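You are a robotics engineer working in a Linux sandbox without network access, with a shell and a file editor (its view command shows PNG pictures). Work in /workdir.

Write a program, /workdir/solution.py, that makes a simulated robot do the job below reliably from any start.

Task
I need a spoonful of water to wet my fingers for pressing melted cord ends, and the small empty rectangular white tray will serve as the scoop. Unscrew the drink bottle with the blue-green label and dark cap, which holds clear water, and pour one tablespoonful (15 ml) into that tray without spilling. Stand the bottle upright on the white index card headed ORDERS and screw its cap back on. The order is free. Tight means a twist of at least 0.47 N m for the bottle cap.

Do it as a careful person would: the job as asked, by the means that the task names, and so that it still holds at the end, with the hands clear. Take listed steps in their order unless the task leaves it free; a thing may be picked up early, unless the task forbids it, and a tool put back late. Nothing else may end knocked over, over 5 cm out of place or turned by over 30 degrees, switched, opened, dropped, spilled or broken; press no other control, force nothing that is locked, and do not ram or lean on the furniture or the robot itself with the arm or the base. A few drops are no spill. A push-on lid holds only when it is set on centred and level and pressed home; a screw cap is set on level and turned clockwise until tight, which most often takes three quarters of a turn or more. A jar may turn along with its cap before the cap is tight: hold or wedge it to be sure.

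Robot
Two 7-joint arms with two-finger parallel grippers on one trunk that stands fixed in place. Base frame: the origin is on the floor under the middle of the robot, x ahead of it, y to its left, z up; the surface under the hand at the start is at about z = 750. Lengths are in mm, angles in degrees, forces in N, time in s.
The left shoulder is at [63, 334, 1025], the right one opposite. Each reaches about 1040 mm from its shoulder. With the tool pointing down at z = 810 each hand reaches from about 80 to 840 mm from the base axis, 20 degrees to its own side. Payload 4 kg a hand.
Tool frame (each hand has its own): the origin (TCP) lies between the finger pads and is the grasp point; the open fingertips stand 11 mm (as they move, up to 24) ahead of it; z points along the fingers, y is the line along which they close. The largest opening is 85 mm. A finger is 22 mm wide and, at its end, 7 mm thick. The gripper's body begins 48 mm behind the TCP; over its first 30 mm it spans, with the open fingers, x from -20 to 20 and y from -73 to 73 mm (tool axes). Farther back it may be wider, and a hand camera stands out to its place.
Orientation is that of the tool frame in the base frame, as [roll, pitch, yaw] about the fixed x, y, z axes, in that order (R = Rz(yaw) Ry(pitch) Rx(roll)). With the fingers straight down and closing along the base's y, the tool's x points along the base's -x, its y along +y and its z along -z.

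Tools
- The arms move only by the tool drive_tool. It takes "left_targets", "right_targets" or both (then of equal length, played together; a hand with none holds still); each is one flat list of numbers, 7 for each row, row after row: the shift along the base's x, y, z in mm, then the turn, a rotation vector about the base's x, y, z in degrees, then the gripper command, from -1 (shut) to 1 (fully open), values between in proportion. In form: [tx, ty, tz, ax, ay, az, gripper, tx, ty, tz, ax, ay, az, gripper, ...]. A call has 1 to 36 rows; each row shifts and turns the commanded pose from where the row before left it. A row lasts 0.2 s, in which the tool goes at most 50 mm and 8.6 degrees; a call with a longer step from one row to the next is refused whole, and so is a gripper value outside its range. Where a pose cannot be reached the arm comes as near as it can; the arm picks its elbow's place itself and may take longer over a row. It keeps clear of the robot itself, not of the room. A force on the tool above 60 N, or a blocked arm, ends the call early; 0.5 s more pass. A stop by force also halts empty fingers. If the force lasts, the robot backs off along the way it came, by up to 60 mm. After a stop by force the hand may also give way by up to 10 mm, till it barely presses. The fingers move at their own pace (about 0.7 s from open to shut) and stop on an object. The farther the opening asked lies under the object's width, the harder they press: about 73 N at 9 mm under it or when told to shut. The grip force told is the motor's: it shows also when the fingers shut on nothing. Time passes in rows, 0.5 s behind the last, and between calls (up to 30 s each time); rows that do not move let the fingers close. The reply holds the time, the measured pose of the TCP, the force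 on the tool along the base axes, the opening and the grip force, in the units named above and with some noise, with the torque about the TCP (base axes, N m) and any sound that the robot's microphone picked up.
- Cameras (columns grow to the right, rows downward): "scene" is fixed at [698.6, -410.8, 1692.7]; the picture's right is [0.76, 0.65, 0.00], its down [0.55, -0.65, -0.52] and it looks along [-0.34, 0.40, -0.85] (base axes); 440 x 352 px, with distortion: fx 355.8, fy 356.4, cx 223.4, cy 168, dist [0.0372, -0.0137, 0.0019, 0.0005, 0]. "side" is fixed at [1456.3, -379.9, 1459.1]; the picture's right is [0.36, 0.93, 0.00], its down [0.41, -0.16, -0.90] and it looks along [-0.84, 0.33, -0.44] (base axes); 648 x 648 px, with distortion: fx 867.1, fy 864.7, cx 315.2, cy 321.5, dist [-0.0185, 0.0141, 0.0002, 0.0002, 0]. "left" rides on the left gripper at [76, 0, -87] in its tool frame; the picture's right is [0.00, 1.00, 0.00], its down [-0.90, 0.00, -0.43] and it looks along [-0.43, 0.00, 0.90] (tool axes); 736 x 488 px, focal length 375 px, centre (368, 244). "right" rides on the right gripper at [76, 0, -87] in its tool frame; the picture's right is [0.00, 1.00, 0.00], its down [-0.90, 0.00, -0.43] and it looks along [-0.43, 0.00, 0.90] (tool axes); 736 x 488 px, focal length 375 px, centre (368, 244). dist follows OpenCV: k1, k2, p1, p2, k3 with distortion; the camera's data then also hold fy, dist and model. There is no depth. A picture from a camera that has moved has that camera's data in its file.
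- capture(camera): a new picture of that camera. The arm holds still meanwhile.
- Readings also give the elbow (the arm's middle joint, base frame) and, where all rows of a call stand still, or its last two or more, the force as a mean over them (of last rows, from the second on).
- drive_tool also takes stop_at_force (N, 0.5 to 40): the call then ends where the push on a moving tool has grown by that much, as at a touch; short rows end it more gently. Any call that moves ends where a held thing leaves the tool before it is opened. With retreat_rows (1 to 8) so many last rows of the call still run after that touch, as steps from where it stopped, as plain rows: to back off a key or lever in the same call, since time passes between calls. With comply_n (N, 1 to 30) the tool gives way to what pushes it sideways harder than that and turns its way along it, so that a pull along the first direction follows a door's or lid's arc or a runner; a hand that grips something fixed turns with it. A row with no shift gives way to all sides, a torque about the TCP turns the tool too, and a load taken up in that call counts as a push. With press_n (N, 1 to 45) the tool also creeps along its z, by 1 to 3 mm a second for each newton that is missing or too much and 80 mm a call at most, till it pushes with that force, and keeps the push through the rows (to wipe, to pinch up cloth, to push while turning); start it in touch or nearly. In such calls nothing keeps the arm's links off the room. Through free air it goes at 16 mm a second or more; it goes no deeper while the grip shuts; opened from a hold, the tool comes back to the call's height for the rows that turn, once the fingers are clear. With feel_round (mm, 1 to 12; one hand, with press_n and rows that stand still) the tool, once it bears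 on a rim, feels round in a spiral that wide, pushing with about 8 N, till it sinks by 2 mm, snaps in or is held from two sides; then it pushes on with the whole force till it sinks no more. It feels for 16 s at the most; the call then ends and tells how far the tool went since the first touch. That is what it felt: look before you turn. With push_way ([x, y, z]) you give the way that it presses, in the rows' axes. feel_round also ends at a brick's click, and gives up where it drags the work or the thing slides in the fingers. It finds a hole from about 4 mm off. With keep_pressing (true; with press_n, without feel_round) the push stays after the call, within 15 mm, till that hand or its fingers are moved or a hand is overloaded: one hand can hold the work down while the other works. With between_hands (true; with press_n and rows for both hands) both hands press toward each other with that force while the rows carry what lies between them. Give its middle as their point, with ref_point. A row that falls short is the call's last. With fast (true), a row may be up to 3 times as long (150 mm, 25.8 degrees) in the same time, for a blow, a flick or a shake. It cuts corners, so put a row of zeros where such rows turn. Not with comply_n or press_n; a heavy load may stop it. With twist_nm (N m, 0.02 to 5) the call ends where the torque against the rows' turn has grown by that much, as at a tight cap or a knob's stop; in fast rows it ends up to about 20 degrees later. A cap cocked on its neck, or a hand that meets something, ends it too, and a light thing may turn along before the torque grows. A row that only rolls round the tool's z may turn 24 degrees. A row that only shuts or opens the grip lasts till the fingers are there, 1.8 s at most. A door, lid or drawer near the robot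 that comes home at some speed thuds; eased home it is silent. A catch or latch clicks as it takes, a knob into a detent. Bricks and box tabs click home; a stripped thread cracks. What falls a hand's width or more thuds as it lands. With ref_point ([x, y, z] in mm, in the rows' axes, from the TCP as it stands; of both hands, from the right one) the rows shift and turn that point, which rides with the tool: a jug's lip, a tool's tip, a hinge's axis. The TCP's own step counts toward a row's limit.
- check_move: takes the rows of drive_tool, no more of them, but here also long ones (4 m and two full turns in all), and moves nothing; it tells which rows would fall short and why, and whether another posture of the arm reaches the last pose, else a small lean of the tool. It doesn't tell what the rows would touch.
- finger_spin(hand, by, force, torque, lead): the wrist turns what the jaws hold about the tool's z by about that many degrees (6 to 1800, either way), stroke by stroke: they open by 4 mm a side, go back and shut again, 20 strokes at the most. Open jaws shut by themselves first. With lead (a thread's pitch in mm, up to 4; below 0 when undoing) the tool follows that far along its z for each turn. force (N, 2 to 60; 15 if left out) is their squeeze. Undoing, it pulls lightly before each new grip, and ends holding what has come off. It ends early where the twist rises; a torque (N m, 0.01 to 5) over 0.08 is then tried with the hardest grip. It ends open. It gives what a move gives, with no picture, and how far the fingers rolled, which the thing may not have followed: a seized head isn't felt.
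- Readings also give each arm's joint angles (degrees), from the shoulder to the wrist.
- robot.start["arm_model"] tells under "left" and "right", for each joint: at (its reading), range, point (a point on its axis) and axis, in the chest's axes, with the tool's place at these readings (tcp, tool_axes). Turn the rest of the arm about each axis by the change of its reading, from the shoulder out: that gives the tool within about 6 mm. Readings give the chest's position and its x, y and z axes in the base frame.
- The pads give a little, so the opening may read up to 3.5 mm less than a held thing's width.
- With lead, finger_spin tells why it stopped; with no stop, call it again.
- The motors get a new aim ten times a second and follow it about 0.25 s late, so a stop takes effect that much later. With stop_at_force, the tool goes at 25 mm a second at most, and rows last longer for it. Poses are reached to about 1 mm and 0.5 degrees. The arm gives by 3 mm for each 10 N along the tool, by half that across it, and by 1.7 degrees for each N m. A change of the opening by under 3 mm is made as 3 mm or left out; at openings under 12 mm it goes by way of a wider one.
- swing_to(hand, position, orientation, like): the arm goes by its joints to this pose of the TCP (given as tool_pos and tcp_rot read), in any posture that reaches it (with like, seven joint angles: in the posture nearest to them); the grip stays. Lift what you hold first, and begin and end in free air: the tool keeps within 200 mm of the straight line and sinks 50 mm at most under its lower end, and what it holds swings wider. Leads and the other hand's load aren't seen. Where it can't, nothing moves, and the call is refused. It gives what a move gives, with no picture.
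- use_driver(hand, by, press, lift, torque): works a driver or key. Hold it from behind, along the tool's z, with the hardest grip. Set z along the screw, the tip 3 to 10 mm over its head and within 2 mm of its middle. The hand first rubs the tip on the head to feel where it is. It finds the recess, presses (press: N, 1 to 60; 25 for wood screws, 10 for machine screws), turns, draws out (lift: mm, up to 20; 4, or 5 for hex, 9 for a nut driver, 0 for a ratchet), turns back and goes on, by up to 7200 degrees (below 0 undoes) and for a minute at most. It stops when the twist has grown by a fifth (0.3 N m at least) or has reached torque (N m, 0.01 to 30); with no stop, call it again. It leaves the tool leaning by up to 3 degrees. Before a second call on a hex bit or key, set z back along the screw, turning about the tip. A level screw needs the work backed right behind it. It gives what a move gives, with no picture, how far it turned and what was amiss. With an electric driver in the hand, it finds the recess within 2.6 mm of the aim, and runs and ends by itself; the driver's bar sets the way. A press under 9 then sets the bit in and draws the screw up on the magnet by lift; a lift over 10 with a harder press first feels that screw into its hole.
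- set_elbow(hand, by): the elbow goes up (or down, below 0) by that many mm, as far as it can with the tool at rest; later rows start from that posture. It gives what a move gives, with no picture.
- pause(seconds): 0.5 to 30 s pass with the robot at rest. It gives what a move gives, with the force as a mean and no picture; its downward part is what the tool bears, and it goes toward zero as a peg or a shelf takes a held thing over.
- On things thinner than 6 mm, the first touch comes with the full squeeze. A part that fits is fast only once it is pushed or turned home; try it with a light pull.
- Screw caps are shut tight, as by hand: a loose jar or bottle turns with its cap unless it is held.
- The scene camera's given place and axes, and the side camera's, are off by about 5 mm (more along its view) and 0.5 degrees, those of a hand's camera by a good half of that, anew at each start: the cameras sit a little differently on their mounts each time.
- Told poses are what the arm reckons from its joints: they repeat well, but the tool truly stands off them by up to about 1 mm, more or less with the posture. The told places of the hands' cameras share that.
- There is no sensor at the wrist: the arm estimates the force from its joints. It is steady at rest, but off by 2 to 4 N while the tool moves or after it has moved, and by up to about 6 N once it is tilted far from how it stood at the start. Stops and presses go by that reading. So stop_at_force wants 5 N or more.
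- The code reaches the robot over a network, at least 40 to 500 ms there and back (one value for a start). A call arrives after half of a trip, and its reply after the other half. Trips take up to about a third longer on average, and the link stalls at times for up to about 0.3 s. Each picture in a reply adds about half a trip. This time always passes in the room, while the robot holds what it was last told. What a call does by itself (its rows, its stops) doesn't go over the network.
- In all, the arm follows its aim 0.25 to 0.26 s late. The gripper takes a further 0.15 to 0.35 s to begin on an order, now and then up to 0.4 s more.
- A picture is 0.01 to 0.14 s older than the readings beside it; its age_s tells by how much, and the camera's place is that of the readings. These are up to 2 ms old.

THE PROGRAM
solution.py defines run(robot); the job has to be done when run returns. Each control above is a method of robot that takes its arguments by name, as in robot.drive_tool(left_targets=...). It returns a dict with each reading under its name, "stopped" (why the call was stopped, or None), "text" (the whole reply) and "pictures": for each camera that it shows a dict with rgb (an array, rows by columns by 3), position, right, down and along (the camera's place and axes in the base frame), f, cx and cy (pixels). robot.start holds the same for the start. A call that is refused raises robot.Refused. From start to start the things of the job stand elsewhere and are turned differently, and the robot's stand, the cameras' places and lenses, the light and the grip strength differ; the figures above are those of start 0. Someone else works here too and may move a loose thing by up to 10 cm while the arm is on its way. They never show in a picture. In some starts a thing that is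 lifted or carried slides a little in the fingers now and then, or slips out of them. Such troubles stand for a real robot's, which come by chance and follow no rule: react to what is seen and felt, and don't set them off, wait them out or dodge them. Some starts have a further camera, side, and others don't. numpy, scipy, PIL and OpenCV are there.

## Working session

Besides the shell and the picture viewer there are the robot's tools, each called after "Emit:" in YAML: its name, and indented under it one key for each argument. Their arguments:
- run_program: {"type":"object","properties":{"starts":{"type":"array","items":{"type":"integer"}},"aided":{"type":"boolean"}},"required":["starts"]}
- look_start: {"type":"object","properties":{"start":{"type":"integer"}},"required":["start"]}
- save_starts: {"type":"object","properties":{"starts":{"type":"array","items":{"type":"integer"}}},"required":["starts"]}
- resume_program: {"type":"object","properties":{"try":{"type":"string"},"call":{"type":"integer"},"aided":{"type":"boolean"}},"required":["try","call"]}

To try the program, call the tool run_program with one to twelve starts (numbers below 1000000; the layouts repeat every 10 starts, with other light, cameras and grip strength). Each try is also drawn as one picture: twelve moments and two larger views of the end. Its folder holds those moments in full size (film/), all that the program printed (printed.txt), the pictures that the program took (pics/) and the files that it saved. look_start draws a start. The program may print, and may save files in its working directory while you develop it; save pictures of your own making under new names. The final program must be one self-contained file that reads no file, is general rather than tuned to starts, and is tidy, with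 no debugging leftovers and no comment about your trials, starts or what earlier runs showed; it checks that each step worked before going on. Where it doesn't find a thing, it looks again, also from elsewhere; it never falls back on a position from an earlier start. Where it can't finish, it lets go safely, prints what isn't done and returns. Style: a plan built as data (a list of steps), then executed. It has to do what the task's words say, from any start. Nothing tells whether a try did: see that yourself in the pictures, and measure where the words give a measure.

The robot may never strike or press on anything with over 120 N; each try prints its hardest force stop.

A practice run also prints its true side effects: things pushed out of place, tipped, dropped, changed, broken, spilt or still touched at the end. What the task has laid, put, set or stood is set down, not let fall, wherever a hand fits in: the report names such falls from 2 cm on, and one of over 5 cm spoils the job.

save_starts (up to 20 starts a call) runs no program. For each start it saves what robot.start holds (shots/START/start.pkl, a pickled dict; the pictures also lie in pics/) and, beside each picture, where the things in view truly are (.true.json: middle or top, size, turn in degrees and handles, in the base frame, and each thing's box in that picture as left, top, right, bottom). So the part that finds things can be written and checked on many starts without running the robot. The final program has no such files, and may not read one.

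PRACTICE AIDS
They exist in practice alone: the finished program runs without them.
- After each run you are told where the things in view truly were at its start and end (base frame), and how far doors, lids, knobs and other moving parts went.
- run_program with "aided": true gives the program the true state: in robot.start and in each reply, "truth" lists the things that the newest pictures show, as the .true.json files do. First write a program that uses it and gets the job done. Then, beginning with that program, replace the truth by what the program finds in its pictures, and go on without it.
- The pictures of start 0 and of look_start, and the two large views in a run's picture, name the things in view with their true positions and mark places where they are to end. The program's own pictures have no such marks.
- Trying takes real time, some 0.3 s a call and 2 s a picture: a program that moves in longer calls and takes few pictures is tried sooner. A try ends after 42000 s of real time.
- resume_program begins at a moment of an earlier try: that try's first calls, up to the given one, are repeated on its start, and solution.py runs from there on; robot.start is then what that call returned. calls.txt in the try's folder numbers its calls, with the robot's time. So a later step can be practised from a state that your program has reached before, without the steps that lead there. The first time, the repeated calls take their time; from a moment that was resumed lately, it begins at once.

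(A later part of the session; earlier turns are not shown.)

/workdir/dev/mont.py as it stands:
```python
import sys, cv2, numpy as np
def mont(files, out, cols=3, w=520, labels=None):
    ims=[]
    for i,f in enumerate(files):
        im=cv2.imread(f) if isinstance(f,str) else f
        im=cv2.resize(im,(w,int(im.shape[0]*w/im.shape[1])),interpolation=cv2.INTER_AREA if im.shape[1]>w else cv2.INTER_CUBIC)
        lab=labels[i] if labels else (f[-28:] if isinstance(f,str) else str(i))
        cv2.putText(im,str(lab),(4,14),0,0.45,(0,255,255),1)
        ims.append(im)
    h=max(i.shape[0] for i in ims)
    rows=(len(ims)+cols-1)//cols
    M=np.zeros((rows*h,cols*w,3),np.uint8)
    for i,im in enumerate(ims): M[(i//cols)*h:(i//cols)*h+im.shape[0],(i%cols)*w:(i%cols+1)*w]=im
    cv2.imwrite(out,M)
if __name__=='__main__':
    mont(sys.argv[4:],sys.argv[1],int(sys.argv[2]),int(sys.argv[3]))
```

View /workdir/tmp/m.png

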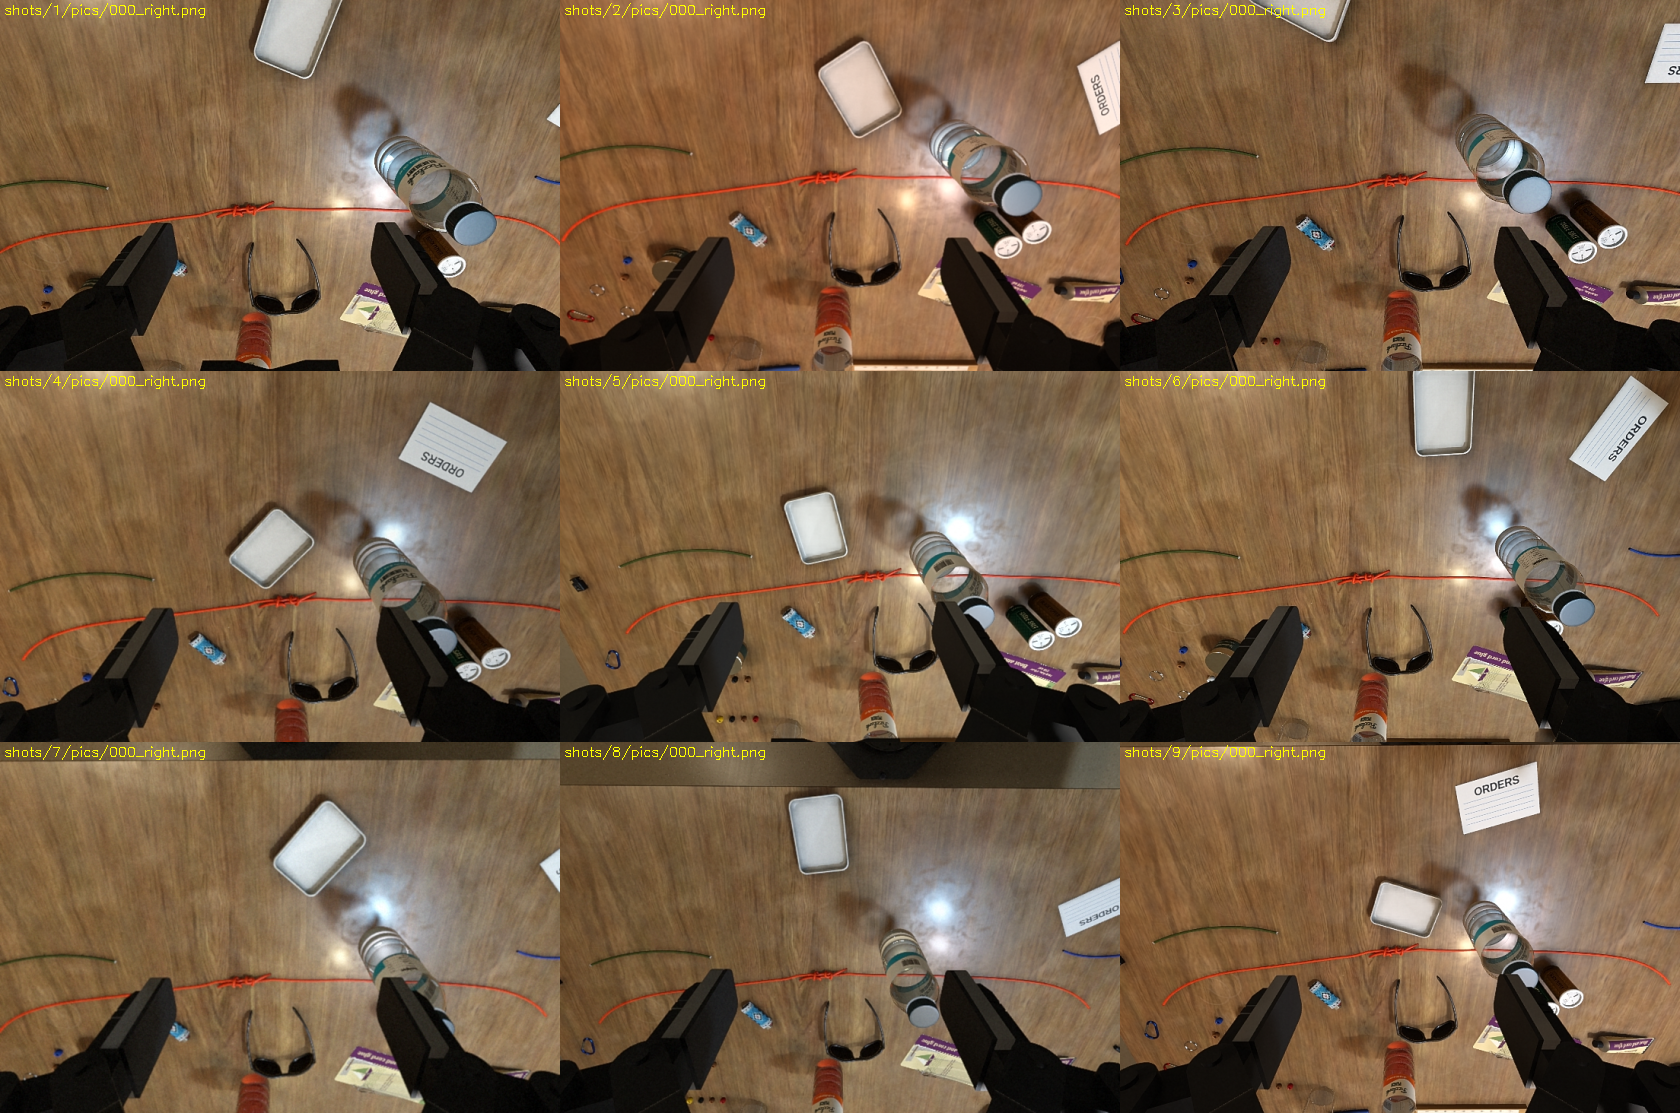

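View /workdir/tmp/m2.png

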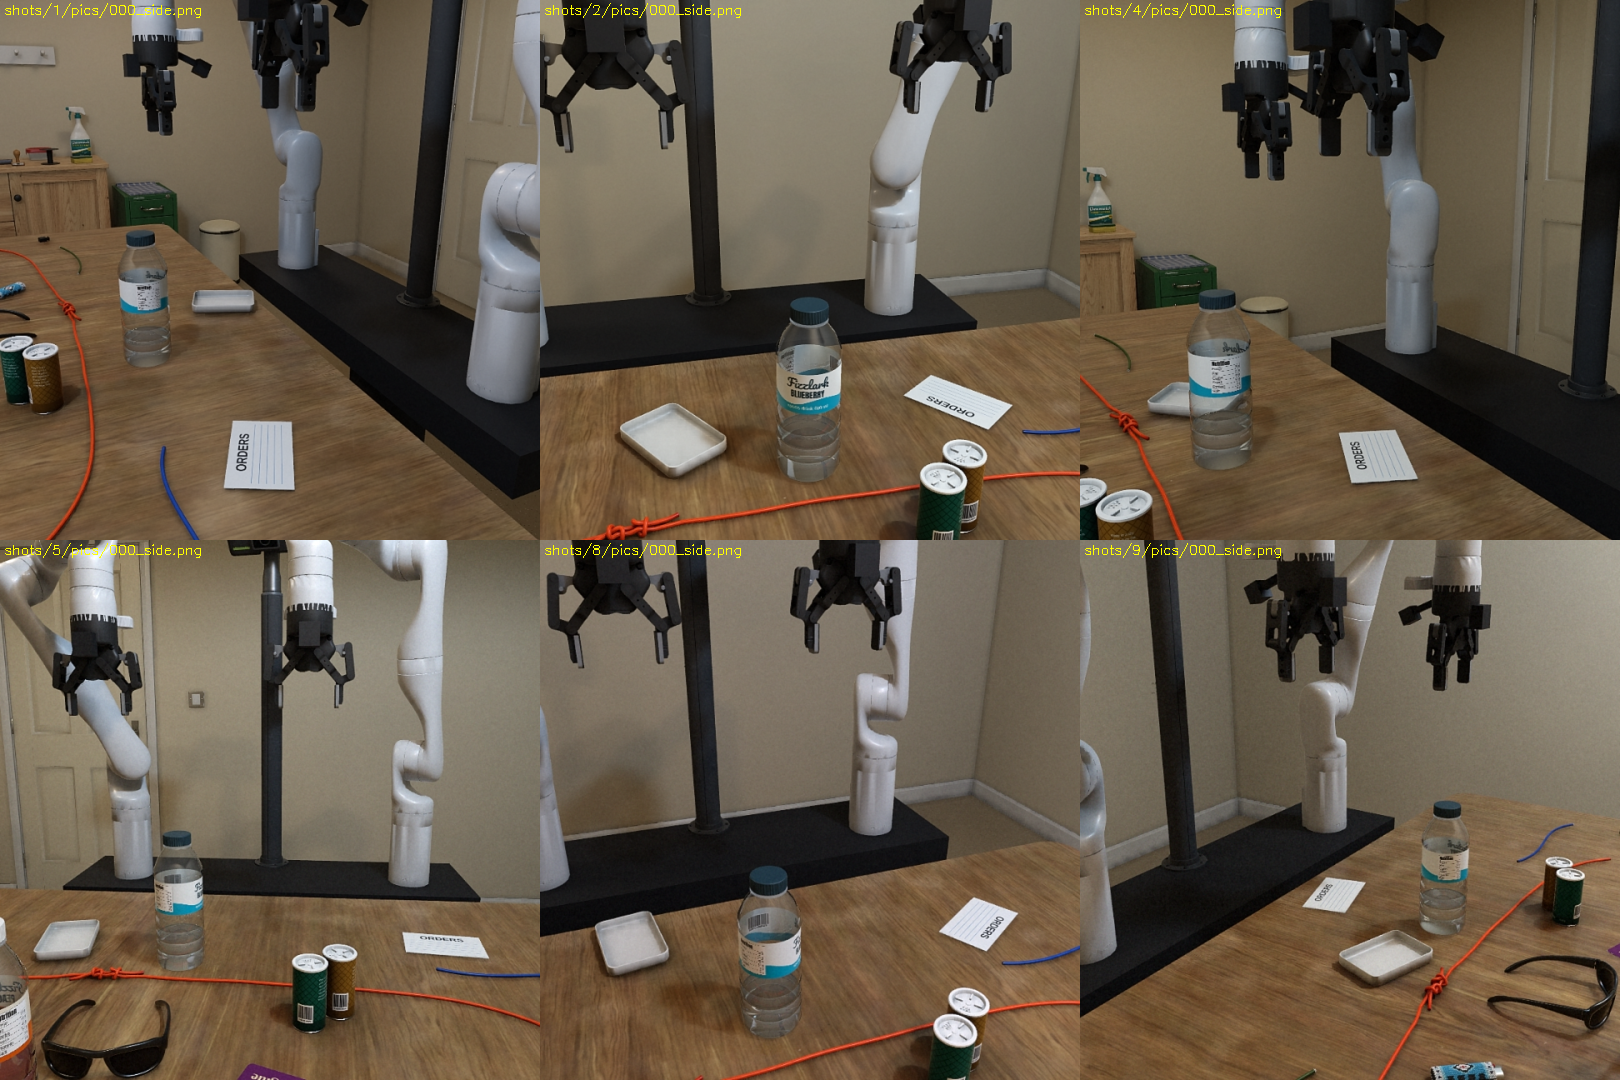

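```bash
cd /workdir; cat > dev/crop.py <<'E'
import json,cv2,sys
sys.path.insert(0,'dev')
from mont import mont
ims=[];labs=[]
for s in [0,2,3,4,7,8,9,11,14,17,18,19]:
    t=[t for t in json.load(open(f'shots/{s}/pics/000_side.true.json'))['things'] if t['name']=='sports drink bottle'][0]
    l,tp,r,b=t['box']; im=cv2.imread(f'shots/{s}/pics/000_side.png')
    cx=(l+r)//2; h=b-tp+40; w=h//2
    ims.append(im[max(tp-30,0):b+10,max(cx-w//2,0):cx+w//2]); labs.append(s)
mont(ims,'tmp/m.png',6,250,labs)
E
python3 dev/crop.py
cat > dev/kin.py <<'E'
import numpy as np, pickle
from scipy.spatial.transform import Rotation as Rot
def rodr(a,t):
    K=np.array([[0,-a[2],a[1]],[a[2],0,-a[0]],[-a[1],a[0],0]])
    return np.eye(3)+np.sin(t)*K+(1-np.cos(t))*K@K
class Arm:
    def __init__(s,m,chest):
        s.at=np.array(m['at']); s.ax=np.array(m['axis']); s.ax/=np.linalg.norm(s.ax,axis=1)[:,None]
        s.pt=np.array(m['point'])+chest; s.rng=np.array(m['range']); s.tcp=np.array(m['tcp'])+chest
        s.R0=Rot.from_matrix(np.array(m['tool_axes']).T).as_matrix()
    def fk(s,q):
        R=np.eye(3); t=np.zeros(3); P=[];A=[]
        for i in range(7):
            P.append(R@s.pt[i]+t); A.append(R@s.ax[i])
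            Ri=rodr(s.ax[i],np.radians(q[i]-s.at[i]))
            t=t+R@(s.pt[i]-Ri@s.pt[i]); R=R@Ri
        return R@s.tcp+t,R@s.R0,np.array(P),np.array(A)
    def ik(s,p,R,q0,it=60,pull=0.0):
        q=np.array(q0,float)
        for k in range(it):
            pp,RR,P,A=s.fk(q)
            e=np.r_[(p-pp)/300,Rot.from_matrix(R@RR.T).as_rotvec()]
            J=np.r_[np.cross(A,pp-P).T/300,A.T]
            Ji=J.T@np.linalg.inv(J@J.T+1e-4*np.eye(6))
            dq=Ji@e
            if pull:
                mid=s.rng.mean(1); half=(s.rng[:,1]-s.rng[:,0])/2
                u=(q-mid)/half
                g=-pull*u**7
                dq+=(np.eye(7)-Ji@J)@g
            n=np.abs(dq).max()
            if n>0.4: dq*=0.4/n
            q=np.clip(q+np.degrees(dq),s.rng[:,0],s.rng[:,1])
            if n<1e-3: break
        return q,np.linalg.norm(e)
def side_R(az,pitch=0):
    az,pitch=np.radians([az,pitch])
    z=np.array([np.cos(az)*np.cos(pitch),np.sin(az)*np.cos(pitch),-np.sin(pitch)])
    y=np.array([np.sin(az),-np.cos(az),0]); x=np.cross(y,z)
    return np.c_[x,y,z]
if __name__=='__main__':
    d=pickle.load(open('shots/0/start.pkl','rb'))
    L=Arm(d['arm_model']['left'],np.array(d['chest position']))
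    np.set_printoptions(precision=0,suppress=True,linewidth=200)
    print(side_R(0))
    rng=np.random.default_rng(0)
    for p in [(522,-91,860),(540,141,860),(415,443,860),(286,25,860)]:
      for az in (0,-30,-60,-90):
        sols=[]
        for k in range(12):
            q,e=L.ik(np.array(p,float),side_R(az,10),rng.uniform(L.rng[:,0],L.rng[:,1])*0.7,pull=0.3)
            if e<2e-3:
                el=L.fk(q)[2][3]
                if el[2]>1000 and q[1]>0: sols.append((np.min(np.minimum(q-L.rng[:,0],L.rng[:,1]-q)),q,el))
        sols.sort(key=lambda t:-t[0])
        print(p,az,[(round(a),b,c) for a,b,c in sols[:1]])
E
python3 dev/kin.py
```

```text
[[ 0.  0.  1.]
 [ 0. -1.  0.]
 [ 1.  0. -0.]]
(522, -91, 860) 0 [(41, array([ 70.,  63.,   0., 104., -72., -75.,  13.]), array([ 195.,  -18., 1219.]))]
(522, -91, 860) -30 [(19, array([ 90.,  76.,  50., 126., -21., -66., -50.]), array([  70.,  -79., 1123.]))]
(522, -91, 860) -60 [(24, array([ -9.,  80., -51., 121.,  29., -55.,  50.]), array([ 467.,  405., 1103.]))]
(522, -91, 860) -90 [(48, array([-15.,  78., -49.,  97., 109., -35., -22.]), array([ 454.,  443., 1119.]))]
(540, 141, 860) 0 [(6, array([ 62.,  67.,  19., 139., -46., -82., -30.]), array([ 244.,  -11., 1189.]))]
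(540, 141, 860) -30 [(2, array([-29.,  89., -48., 143.,  25., -87.,  65.]), array([ 424.,  541., 1040.]))]
(540, 141, 860) -60 [(21, array([-34.,  67., -27., 124.,  75., -57.,  14.]), array([ 377.,  550., 1193.]))]
(540, 141, 860) -90 [(46, array([-27.,  67., -21.,  94., 119., -71., -27.]), array([ 403.,  509., 1190.]))]
(415, 443, 860) 0 []
(415, 443, 860) -30 [(11, array([-82.,  65., -14., 134.,  99., -64.,  16.]), array([ 106.,  708., 1204.]))]
(415, 443, 860) -60 [(39, array([-98.,  85., -59., 106.,  -8.,  53., 121.]), array([  -8.,  743., 1069.]))]
(415, 443, 860) -90 [(30, array([-77.,  83., -54.,  81.,  -5.,  87., 123.]), array([ 149.,  737., 1081.]))]
(286, 25, 860) 0 [(17, array([ 103.,   62.,   -1.,  128., -102.,  -79.,  -11.]), array([ -20.,  -33., 1223.]))]
(286, 25, 860) -30 []
(286, 25, 860) -60 []
(286, 25, 860) -90 [(3, array([-27.,  77., -33., 142.,  79., -46.,  38.]), array([ 422.,  520., 1124.]))]
```

View /workdir/tmp/m.png

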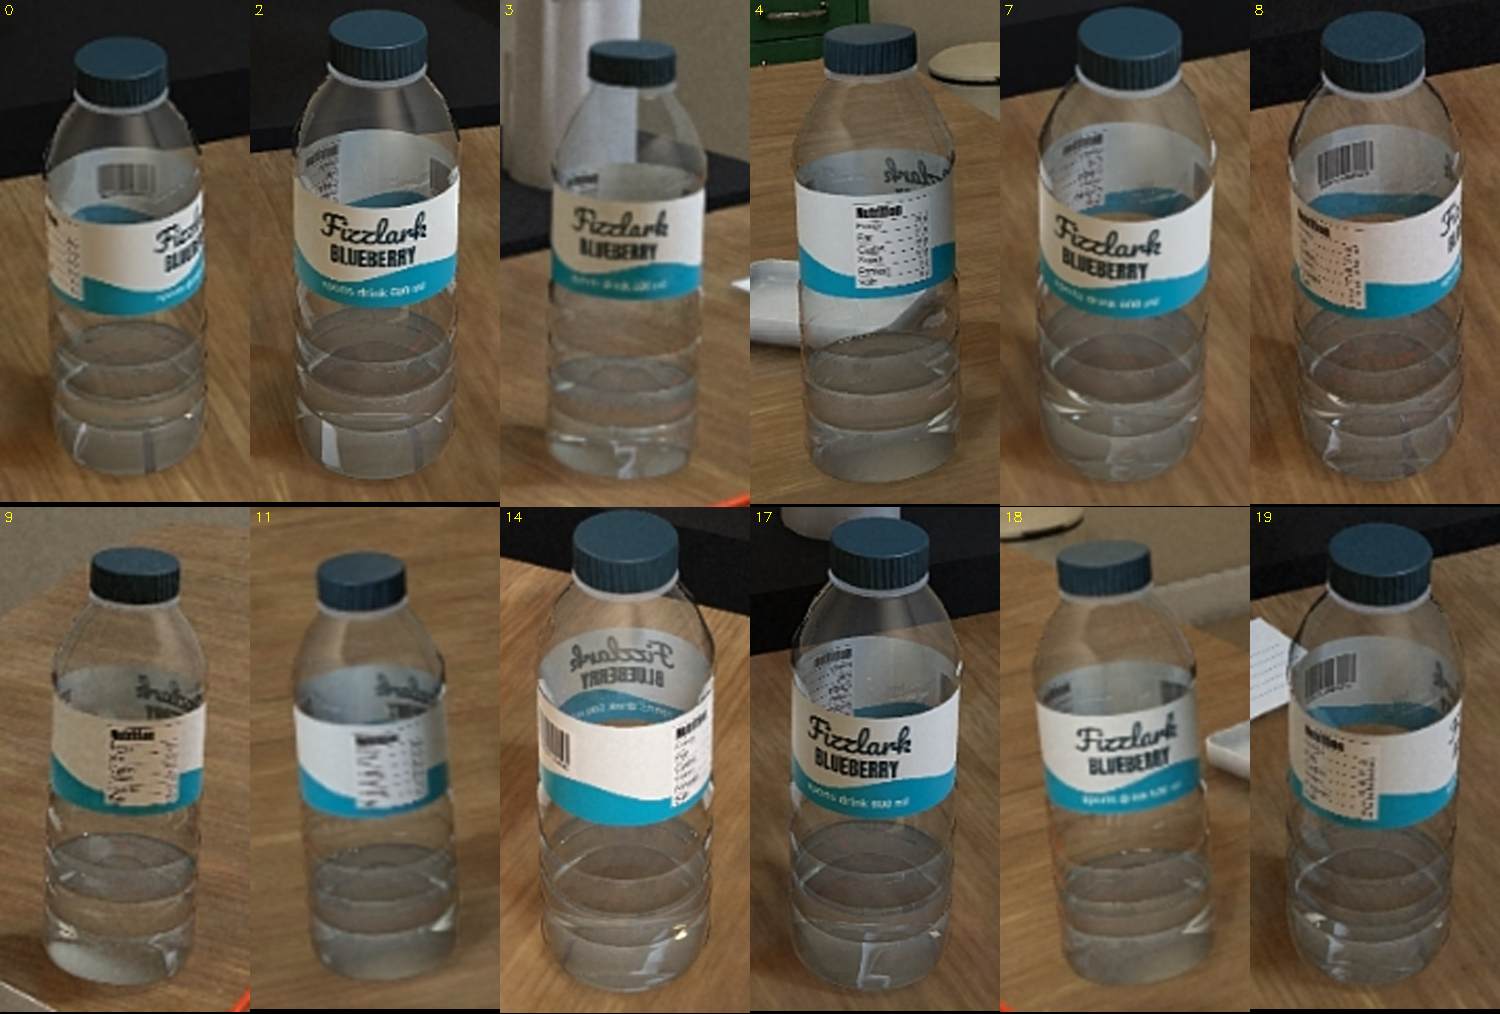

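```bash
cd /workdir; cat > dev/xlib.py <<'E'
import numpy as np, pickle, time
from scipy.spatial.transform import Rotation as Rot
np.set_printoptions(precision=2,suppress=True,linewidth=200)
def side_R(az,pitch=0):
    az,pitch=np.radians([az,pitch])
    z=np.array([np.cos(az)*np.cos(pitch),np.sin(az)*np.cos(pitch),-np.sin(pitch)])
    y=np.array([np.sin(az),-np.cos(az),0]); x=np.cross(y,z)
    return np.c_[x,y,z]
def rv(v): return Rot.from_rotvec(v,degrees=True).as_matrix()
def g_of(w): return float(np.clip(w/42.5-1,-1,1))
class Bot:
    def __init__(s,robot):
        s.r=robot; s.last=robot.start; s.grip={'left':1.0,'right':1.0}; s.n=0; s.log=[]
    def call(s,name,show=False,**k):
        out=getattr(s.r,name)(**k); s.n+=1
        if 'left_tool_pos' in out: s.last=out
        if show: print(s.n,name,out['text'])
        elif out.get('stopped'): print(s.n,name,'STOP',out['stopped'])
        return out
    def pose(s,h):
        return np.array(s.last[h+'_tool_pos']),Rot.from_euler('xyz',s.last[h+'_tcp_rot'],degrees=True).as_matrix()
    def brief(s,tag,h):
        l=s.last; print(s.n,tag,'t',l['t'],h,l[h+'_tool_pos'],l[h+'_tcp_rot'],'F',l[h+'_wrist_force'],'M',l[h+'_moment'],'w',l[h+'_width'],l[h+'_gripper_force'],'q',l[h+'_joint angles'])
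    def move(s,h,p=None,R=None,w=None,mm=30,deg=6,still=0,**k):
        p0,R0=s.pose(h)
        if w is not None: s.grip[h]=g_of(w)
        d=np.zeros(3) if p is None else np.array(p)-p0
        a=np.zeros(3) if R is None else Rot.from_matrix(R@R0.T).as_rotvec(degrees=True)
        n=int(max(1,np.ceil(max(np.linalg.norm(d)/mm,np.linalg.norm(a)/deg))))
        rows=[list(d/n)+list(a/n)+[s.grip[h]]]*n+[[0]*6+[s.grip[h]]]*still
        for i in range(0,len(rows),36):
            out=s.call('drive_tool',**{h+'_targets':[float(x) for r in rows[i:i+36] for x in r]},**k)
            if out['stopped']: break
        return out
    def swing(s,h,p,R,like=None,**k):
        kw=dict(hand=h,position=[float(x) for x in p],orientation=[float(x) for x in Rot.from_matrix(R).as_euler('xyz',degrees=True)])
        if like is not None: kw['like']=[float(x) for x in like]
        return s.call('swing_to',**kw,**k)
    def cap(s,c,tag=''):
        out=s.call('capture',camera=c); p=dict(out['pictures'][c]); p['tag']=tag; p['n']=s.n; p['cam']=c
        p['read']={k:v for k,v in s.last.items() if k not in('pictures','text','arm_model')}
        s.log.append(p); return p
    def save(s): pickle.dump(s.log,open('log.pkl','wb'))
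E
cat > dev/e1.py <<'E'
def run(robot):
    b=Bot(robot)
    tr={t['name']:t for t in robot.start['truth']}
    print(tr['sports drink bottle'])
    B=np.array(tr['sports drink bottle']['centre'][:2]+[750.])
    R=side_R(-75,15); z=R[:,2]
    G=B+[0,0,115]
    o=b.swing('left',G-z*160+[0,0,100],R,like=[-15,78,-49,97,109,-35,-22],show=True); print(o.keys(), o['pictures'].keys())
    b.cap('left','far')
    o=b.move('left',G-z*120); b.brief('pre','left'); print(o['text'],o['pictures'].keys())
    b.cap('left','pre')
    b.move('left',G-z*70-[0,0,50]); b.cap('left','low')
    b.move('left',G-z*70); 
    b.move('left',G,mm=15); b.brief('at','left'); b.cap('left','at')
    for w in (78,74,71,68):
        b.move('left',w=w,still=3); b.brief('grip %d'%w,'left')
        if b.last['left_gripper_force']>8: break
    b.cap('left','grip')
    Rd=side_R(180,90)
    b.move('right',B+[0,0,300],Rd); b.brief('over','right'); b.cap('right','over')
    b.move('right',B+[0,0,240],w=62); b.cap('right','over2')
    b.move('right',B+[0,0,209],mm=10); b.brief('at','right')
    o=b.call('finger_spin',hand='right',by=-540,force=30,torque=1.5,lead=-3,show=True)
    b.cap('right','spun'); b.cap('left','spun'); b.cap('side')
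    b.save()
E
cat dev/xlib.py dev/e1.py > solution.py
```

```text
(no output)
```

Emit:
run_program:
  starts: [0]
  aided: true

```text
start 0: the program ran to its end; ended at 104 s after 23 calls; force stops 0; side effects: blue drink is still touched; picture: runs/002_start0/film.png
truly, at the start (base frame, mm): sports drink bottle middle [522.0, -91.0, 852.0], turned 133.0 degrees; bead tray middle [499.0, -247.0, 759.0], turned -153.0 degrees; index card middle [421.0, 361.0, 751.0], turned -162.0 degrees; bottle cap middle [522.0, -91.0, 950.0], turned 133.0 degrees
truly, at the end (base frame, mm): sports drink bottle middle [531.0, -111.0, 853.0], turned 132.0 degrees; bead tray middle [499.0, -247.0, 759.0], turned -153.0 degrees; index card middle [421.0, 361.0, 751.0], turned -162.0 degrees; bottle cap middle [531.0, -113.0, 952.0], turned -38.0 degrees; paracord middle [630.0, 103.0, 753.0]; left sunglasses arm middle [746.0, -23.0, 773.0], turned to -0.0 degrees (shut 0.0, open 82.0); right sunglasses arm middle [761.0, -144.0, 773.0], turned to 0.0 degrees (shut 0.0, open 90.0); shaker lid middle [706.0, 148.0, 831.0], turned -70.0 degrees; salt dial middle [707.0, 148.0, 830.0], turned to 0.0 degrees (shut 0.0, open 90.0); gas lever middle [748.0, -271.0, 758.0], slid to -0.0 (shut 0.0, open 3.0); beaded sleeve middle [725.0, -301.0, 758.0], turned 130.0 degrees; lighter middle [729.0, -297.0, 758.0], turned 130.0 degrees; spark wheel middle [755.0, -272.0, 758.0], turned to 0.0 degrees (shut 0.0, open 360.0); salt shaker middle [706.0, 148.0, 791.0], turned -70.0 degrees; sunglasses middle [820.0, -74.0, 771.0], turned -82.0 degrees; shaker lid middle [676.0, 186.0, 831.0], turned -52.0 degrees
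truly, parts that move: pepper dial turns from 0 (shut) to 90 (open) degrees: 90 at the start, 90 to 90 on the way, 90 at the end; salt dial turns from 0 (shut) to 90 (open) degrees: 0 at the start, 0 to 0 on the way, 0 at the end; left sunglasses arm turns from 0 (shut) to 82 (open) degrees: -0 at the start, -0 to -0 on the way, -0 at the end; right sunglasses arm turns from 0 (shut) to 90 (open) degrees: 0 at the start, 0 to 0 on the way, 0 at the end; gas lever slides from 0 (shut) to 3 (open) mm: -0 at the start, -0 to -0 on the way, -0 at the end; spark wheel turns from 0 (shut) to 360 (open) degrees: 0 at the start, 0 to 0 on the way, 0 at the end
, 64.1, -45.8, 122.8, 74.8, -35.3, 8.3]
left_elbow: [387.9, 515.0, 1213.1]
right_tool_pos: [398.0, -230.4, 1100.0]
right_tcp_rot: [179.9, 0.1, 180.0]
right_wrist_force: [1.1, 1.1, 0.0]
right_moment: [-0.11, 0.08, 0.02]
right_width: 85.2
right_gripper_force: 0.0
right_joint angles: [-42.9, 27.4, -90.7, 89.3, 27.4, 90.8, 132.6]
right_elbow: [190.0, -466.9, 1400.9]
left joints allow a turn about the tool's z of: [180.0, -360.0]
chest position: [0.0, 0.0, 1024.8]
chest axes: [[1.0, 0.0, 0.0], [0.0, 1.0, 0.0], [0.0, 0.0, 1.0]] dict_keys([])
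8 at t 15.1 left [522.1, -91.9, 864.5] [179.6, -74.9, -74.6] F [-2.9, 1.2, 0.8] M [0.17, 0.2, 0.42] w 85.2 0.1 q [-10.7, 69.5, -44.7, 111.9, 58.6, -35.4, 16.7]
10 grip 78 t 17.1 left [522.2, -91.5, 864.7] [179.7, -74.9, -74.6] F [-2.8, 1.0, 0.9] M [0.17, 0.19, 0.42] w 78.4 0.1 q [-10.7, 69.4, -44.7, 112.0, 58.5, -35.5, 16.7]
11 grip 74 t 18.5 left [522.4, -91.5, 864.7] [179.6, -74.9, -74.5] F [-2.6, 1.3, 1.1] M [0.21, 0.21, 0.47] w 74.4 0.5 q [-10.7, 69.4, -44.7, 112.0, 58.5, -35.5, 16.7]
12 grip 71 t 19.9 left [522.6, -91.2, 864.8] [179.6, -74.9, -74.5] F [-2.6, 1.5, 1.1] M [0.14, 0.2, 0.45] w 71.9 2.6 q [-10.8, 69.4, -44.7, 112.0, 58.5, -35.5, 16.6]
13 grip 68 t 21.5 left [522.6, -91.0, 865.0] [179.5, -74.9, -74.4] F [-2.6, 1.7, 1.2] M [0.12, 0.21, 0.41] w 69.8 10.1 q [-10.8, 69.4, -44.7, 112.0, 58.6, -35.4, 16.6]
15 over t 23.8 right [522.2, -90.7, 1049.9] [-180.0, -0.1, 180.0] F [1.0, 1.6, 1.2] M [-0.21, -0.11, 0.09] w 85.2 0.0 q [-2.2, 44.0, -68.1, 64.6, 40.2, 94.3, 125.0]
19 at t 27.1 right [521.8, -91.2, 958.7] [-180.0, 0.0, 179.9] F [0.2, 0.4, 0.8] M [-0.11, -0.04, 0.18] w 62.3 0.1 q [-4.5, 48.5, -66.5, 76.8, 43.9, 82.0, 120.0]
20 finger_spin t: 103.9
left_tool_pos: [526.4, -92.7, 866.8]
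left_tcp_rot: [179.0, -75.2, -73.3]
left_wrist_force: [-2.4, 0.3, -0.8]
left_mean force: [-2.32, 0.38, -0.58]
left_moment: [-0.03, 0.25, 0.3]
left_width: 69.1
left_gripper_force: 8.5
left_joint angles: [-10.5, 69.4, -44.7, 111.7, 57.5, -35.9, 16.9]
left_elbow: [444.1, 407.9, 1177.1]
right_tool_pos: [526.6, -114.7, 964.7]
right_tcp_rot: [178.0, -0.2, -162.1]
right_wrist_force: [0.6, 0.8, 0.2]
right_mean force: [0.22, 0.9, 0.44]
right_moment: [-0.05, 0.1, 0.12]
right_width: 59.2
right_gripper_force: 0.1
right_joint angles: [-11.4, 61.8, -91.5, 77.5, 61.2, 95.8, 129.6]
right_elbow: [418.2, -414.9, 1229.2]
chest position: [0.0, 0.0, 1024.8]
chest axes: [[1.0, 0.0, 0.0], [0.0, 1.0, 0.0], [0.0, 0.0, 1.0]]
fingers rolled: -540.0
strokes: 8
```

```bash
cd /workdir; ls runs/002_start0 runs/002_start0/pics; cat runs/002_start0/calls.txt | cut -c1-150; head -c 1500 runs/002_start0/printed.txt;  cat > dev/showlog.py <<'E'
import sys,pickle,cv2,glob
sys.path.insert(0,'/workdir/dev')
from mont import mont
run=glob.glob('/workdir/runs/%s*'%sys.argv[1])[0]
L=pickle.load(open(run+'/log.pkl','rb'))
cols,w=int(sys.argv[2]),int(sys.argv[3])
sel=eval('L[%s]'%sys.argv[4]) if len(sys.argv)>4 else L
if len(sys.argv)>5: sel=[p for p in sel if p['cam']==sys.argv[5]]
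mont([p['rgb'][:,:,::-1].copy() for p in sel],'/workdir/tmp/m.png',cols,w,['%d %s %s'%(p['n'],p['cam'],p['tag']) for p in sel])
E
python3 dev/showlog.py 002 3 640 0:9
```

```text
runs/002_start0:
calls.txt
film
film.png
log.pkl
pics
printed.txt
solution.py

runs/002_start0/pics:
000_left.json
000_left.png
000_right.json
000_right.png
000_scene.json
000_scene.png
000_side.json
000_side.png
003_left.json
003_left.png
005_left.json
005_left.png
007_left.json
007_left.png
011_left.json
011_left.png
017_left.json
017_left.png
019_right.json
019_right.png
021_right.json
021_right.png
026_right.json
026_right.png
027_left.json
027_left.png
028_side.json
028_side.png
1 9.1 s swing_to
2 9.2 s capture
3 10.8 s drive_tool
4 10.9 s capture
5 12.3 s drive_tool
6 12.4 s capture
7 13.5 s drive_tool
8 15.1 s drive_tool
9 15.2 s capture
10 17.1 s drive_tool
11 18.5 s drive_tool
12 19.9 s drive_tool
13 21.5 s drive_tool
14 21.6 s capture
15 23.8 s drive_tool
16 23.9 s capture
17 25.5 s drive_tool
18 25.6 s capture
19 27.1 s drive_tool
20 103.9 s finger_spin
21 104.0 s capture
22 104.1 s capture
23 104.3 s capture
{'name': 'sports drink bottle', 'centre': [522.0, -91.0, 852.0], 'size': [74.0, 74.0, 204.0], 'yaw': 133.0, 'tilt': 0, 'foot_top_z': [750.0, 954.0]}
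1 swing_to t: 9.1
left_tool_pos: [481.8, 58.4, 1006.1]
left_tcp_rot: [179.6, -74.9, -74.5]
left_wrist_force: [-1.4, -0.8, 1.0]
left_moment: [0.32, 0.25, 0.27]
left_width: 85.2
left_gripper_force: 0.0
left_joint angles: [-39.9, 47.4, -54.6, 124.1, 91.9, -35.1, -20.9]
left_elbow: [289.9, 531.9, 1314.0]
right_tool_pos: [398.1, -230.4, 1099.9]
right_tcp_rot: [179.9, 0.0, 180.0]
right_wrist_force: [1.3, 0.8, -0.4]
right_moment: [-0.17, 0.07, 0.09]
right_width: 85.2
right_gripper_force: 0.1
right_joint angles: [-42.9, 27.4, -90.7, 89.3, 27.4, 90.8, 132.6]
right_elbow: [190.0, -466.9, 1400.9]
chest position: [0.0, 0.0, 1024.8]
chest axes: [[1.0, 0.0, 0.0], [0.0, 1.0, 0.0], [0.0, 0.0, 1.0]]
dict_keys(['stopped', 'text', 't', 'left_tool_pos', 'left_tcp_rot', 'left_wrist_force', 'left_moment', 'left_width', 'left_gripper_force', 'left_joint angles', 'left_elbow', 'right_tool_pos', 'right_tcp_rot', 'right_wrist_force', 'right_moment', 'right_width', 'right_gripper_force', 'right_joint angles', 'right_elbow', 'chest position', 'chest axes', 'truth', 'pictures']) dict_keys([])
3 pre t 10.8 left [491.6, 21.0, 896.1] [179.7, -74.9, -74.7] F [-3.1, -1.4, -0.1] M [0.1, 0.1, 0.6] w 85.2 0.1 q [-28.4, 64.1, -45.8, 122.8, 74.8, -35.3, 8.3]
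t: 10.8
left_tool_pos: [491.6, 21.0, 896.1]
left_tcp_rot: [179.7, -74.9, -74.7]
left_wrist_force: [-3.1, -1.4, 
```

View /workdir/tmp/m.png

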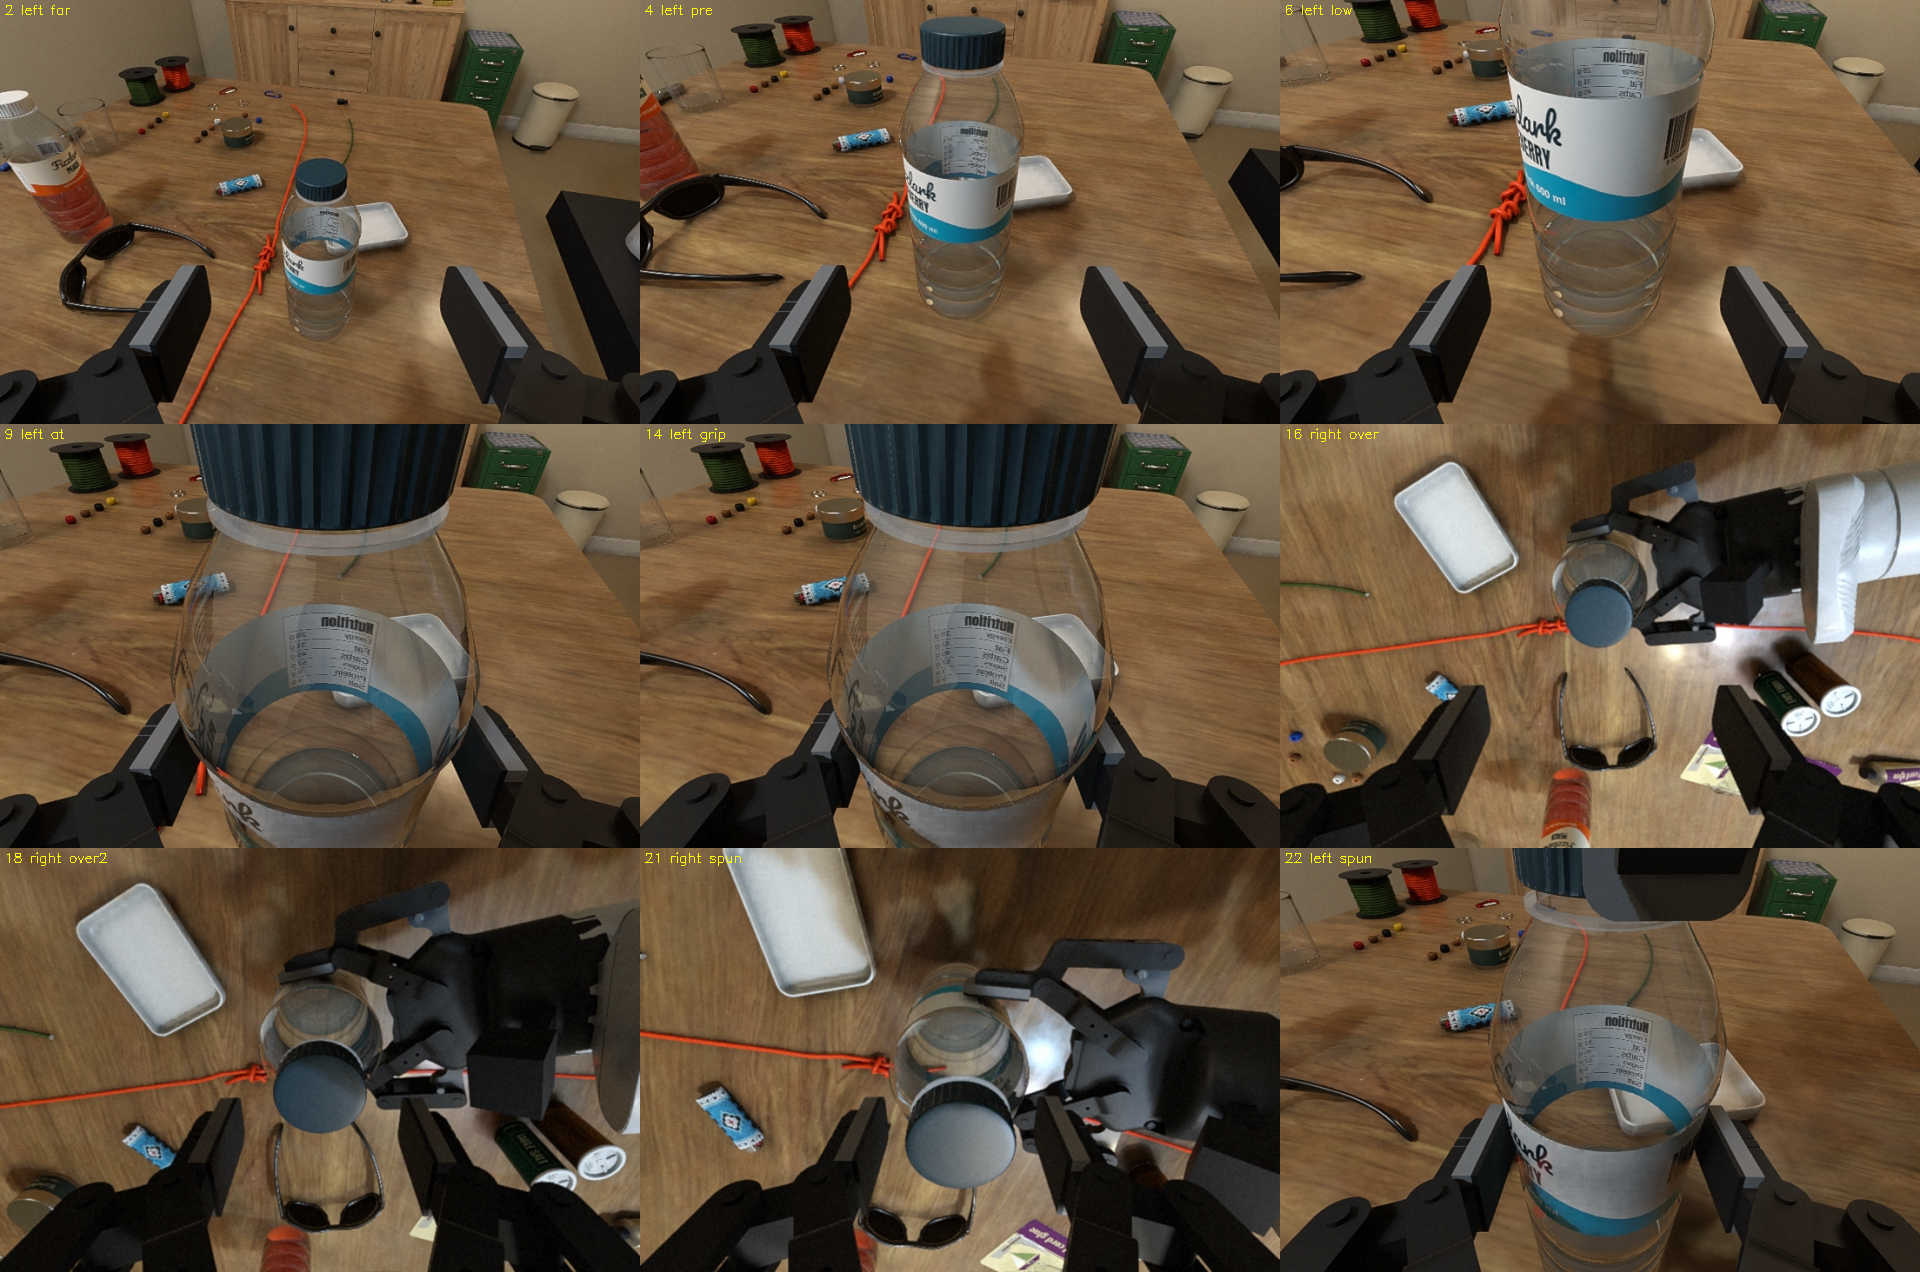

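```bash
cd /workdir; cat > dev/e2.py <<'E'
def run(robot):
    b=Bot(robot)
    tr={t['name']:t for t in robot.start['truth']}
    B=np.array(tr['sports drink bottle']['centre'][:2]+[750.])
    R=side_R(-75,8); z=R[:,2]
    G=B+[0,0,80]
    o=b.swing('left',G-z*160+[0,0,100],R,like=[-15,78,-49,97,109,-35,-22])
    o=b.move('left',G-z*120); b.cap('left','pre')
    b.move('left',G,mm=15); b.move('left',G); b.brief('at','left')
    for w in (70,67,64):
        b.move('left',w=w,still=3); b.brief('grip %d'%w,'left')
    b.cap('left','grip')
    Rd=side_R(180,90)
    b.move('right',B+[0,0,300],Rd)
    b.move('right',B+[0,0,240],w=62)
    b.move('right',B+[0,0,211],mm=10); b.brief('at','right')
    o=b.call('finger_spin',hand='right',by=-720,force=30,torque=1.5,lead=-3); print(o['text'][-200:]); b.brief('spun','right'); b.brief('spun','left')
    b.cap('right','spun'); b.cap('left','spun'); b.cap('side')
    for i in range(6):
        o=b.call('pause',seconds=10); print(o['left_mean force'],o['right_mean force'],o['left_wrist_force'],o['left_moment'])
    b.save()
E
cat dev/xlib.py dev/e2.py > solution.py
```

```text
(no output)
```

Emit:
run_program:
  starts: [0]
  aided: true

```text
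start 0: the program ran to its end; ended at 127 s after 22 calls; force stops 0; side effects: blue drink is still touched; blue drink/cap is still touched; picture: runs/003_start0/film.png
truly, at the start (base frame, mm): sports drink bottle middle [522.0, -91.0, 852.0], turned 133.0 degrees; bead tray middle [499.0, -247.0, 759.0], turned -153.0 degrees; index card middle [421.0, 361.0, 751.0], turned -162.0 degrees; bottle cap middle [522.0, -91.0, 950.0], turned 133.0 degrees
truly, at the end (base frame, mm): sports drink bottle middle [520.0, -91.0, 853.0], turned -118.0 degrees; bead tray middle [499.0, -247.0, 759.0], turned -153.0 degrees; index card middle [421.0, 361.0, 751.0], turned -162.0 degrees; bottle cap middle [520.0, -91.0, 958.0], turned -180.0 degrees; paracord middle [630.0, 103.0, 753.0]; left sunglasses arm middle [746.0, -23.0, 773.0], turned to -0.0 degrees (shut 0.0, open 82.0); right sunglasses arm middle [761.0, -144.0, 773.0], turned to 0.0 degrees (shut 0.0, open 90.0); gas lever middle [748.0, -271.0, 758.0], slid to -0.0 (shut 0.0, open 3.0); beaded sleeve middle [725.0, -301.0, 758.0], turned 130.0 degrees; lighter middle [729.0, -297.0, 758.0], turned 130.0 degrees; shaker lid middle [706.0, 148.0, 831.0], turned -70.0 degrees; spark wheel middle [755.0, -272.0, 758.0], turned to 0.0 degrees (shut 0.0, open 360.0); salt dial middle [707.0, 148.0, 830.0], turned to 0.0 degrees (shut 0.0, open 90.0); salt shaker middle [706.0, 148.0, 791.0], turned -70.0 degrees; sunglasses middle [820.0, -74.0, 771.0], turned -82.0 degrees; paracord middle [653.0, -365.0, 753.0]
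truly, parts that move: pepper dial turns from 0 (shut) to 90 (open) degrees: 90 at the start, 90 to 90 on the way, 90 at the end; salt dial turns from 0 (shut) to 90 (open) degrees: 0 at the start, 0 to 0 on the way, 0 at the end; left sunglasses arm turns from 0 (shut) to 82 (open) degrees: -0 at the start, -0 to -0 on the way, -0 at the end; right sunglasses arm turns from 0 (shut) to 90 (open) degrees: 0 at the start, 0 to 0 on the way, 0 at the end; gas lever slides from 0 (shut) to 3 (open) mm: -0 at the start, -0 to -0 on the way, -0 at the end; spark wheel turns from 0 (shut) to 360 (open) degrees: 0 at the start, 0 to 0 on the way, 0 at the end
5 at t 13.0 left [521.4, -91.3, 830.5] [-179.1, -81.7, -75.9] F [-2.2, 0.3, 0.2] M [0.03, 0.3, 0.35] w 85.2 0.0 q [-10.9, 79.1, -41.7, 109.2, 65.1, -44.2, 19.7]
6 grip 70 t 14.8 left [521.7, -90.8, 830.8] [-179.8, -82.2, -75.2] F [-1.9, 0.4, 3.2] M [0.13, 0.19, 0.61] w 71.3 3.9 q [-11.1, 79.6, -41.8, 109.0, 65.8, -44.5, 19.5]
7 grip 67 t 16.6 left [521.6, -90.4, 830.9] [-179.9, -82.2, -75.1] F [-3.3, 1.0, 1.8] M [0.07, 0.19, 0.57] w 68.8 10.8 q [-11.2, 79.6, -41.8, 109.0, 65.9, -44.5, 19.5]
8 grip 64 t 18.4 left [521.5, -90.2, 831.0] [-179.8, -82.2, -75.2] F [-3.5, 0.7, 1.1] M [0.07, 0.17, 0.59] w 67.3 16.9 q [-11.2, 79.6, -41.8, 109.0, 65.9, -44.6, 19.5]
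12 at t 23.2 right [521.9, -90.8, 961.7] [-180.0, 0.0, 179.9] F [1.0, 1.5, 1.1] M [-0.21, 0.09, 0.16] w 62.3 0.0 q [-4.5, 48.4, -66.6, 76.5, 43.8, 82.3, 120.1]
13 finger_spin STOP it has come off its thread and is still held
64.0, 1311.9]
chest position: [0.0, 0.0, 1024.8]
chest axes: [[1.0, 0.0, 0.0], [0.0, 1.0, 0.0], [0.0, 0.0, 1.0]]
fingers rolled: -410.0
strokes: 3
stopped: it has come off its thread and is still held
13 spun t 62.9 right [520.8, -90.5, 970.2] [179.8, 0.2, -130.9] F [0.3, 0.8, 0.3] M [0.01, 0.08, 0.04] w 40.3 71.4 q [-4.6, 47.8, -67.0, 75.8, 43.2, 83.1, 169.8]
13 spun t 62.9 left [521.6, -91.5, 831.2] [180.0, -82.2, -75.1] F [-3.3, 1.0, -1.6] M [-0.28, 0.14, 0.49] w 66.3 12.6 q [-11.0, 79.6, -41.9, 108.9, 65.7, -44.5, 19.5]
[-3.27, 0.99, -1.64] [0.37, 0.8, 0.51] [-3.2, 1.0, -1.6] [-0.29, 0.15, 0.48]
[-3.16, 0.94, -1.69] [0.38, 0.82, 0.61] [-3.1, 0.8, -1.7] [-0.31, 0.14, 0.47]
[-3.17, 0.94, -1.66] [0.38, 0.79, 0.58] [-3.2, 0.9, -1.7] [-0.29, 0.15, 0.48]
[-3.21, 0.93, -1.6] [0.38, 0.69, 0.56] [-3.1, 0.9, -1.6] [-0.27, 0.15, 0.46]
[-3.23, 0.84, -1.59] [0.41, 0.7, 0.57] [-3.2, 0.8, -1.6] [-0.26, 0.15, 0.49]
[-3.23, 0.82, -1.56] [0.47, 0.66, 0.57] [-3.2, 0.8, -1.5] [-0.25, 0.16, 0.49]
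```

```bash
cd /workdir; python3 dev/showlog.py 003 3 520
```

```text
(no output)
```

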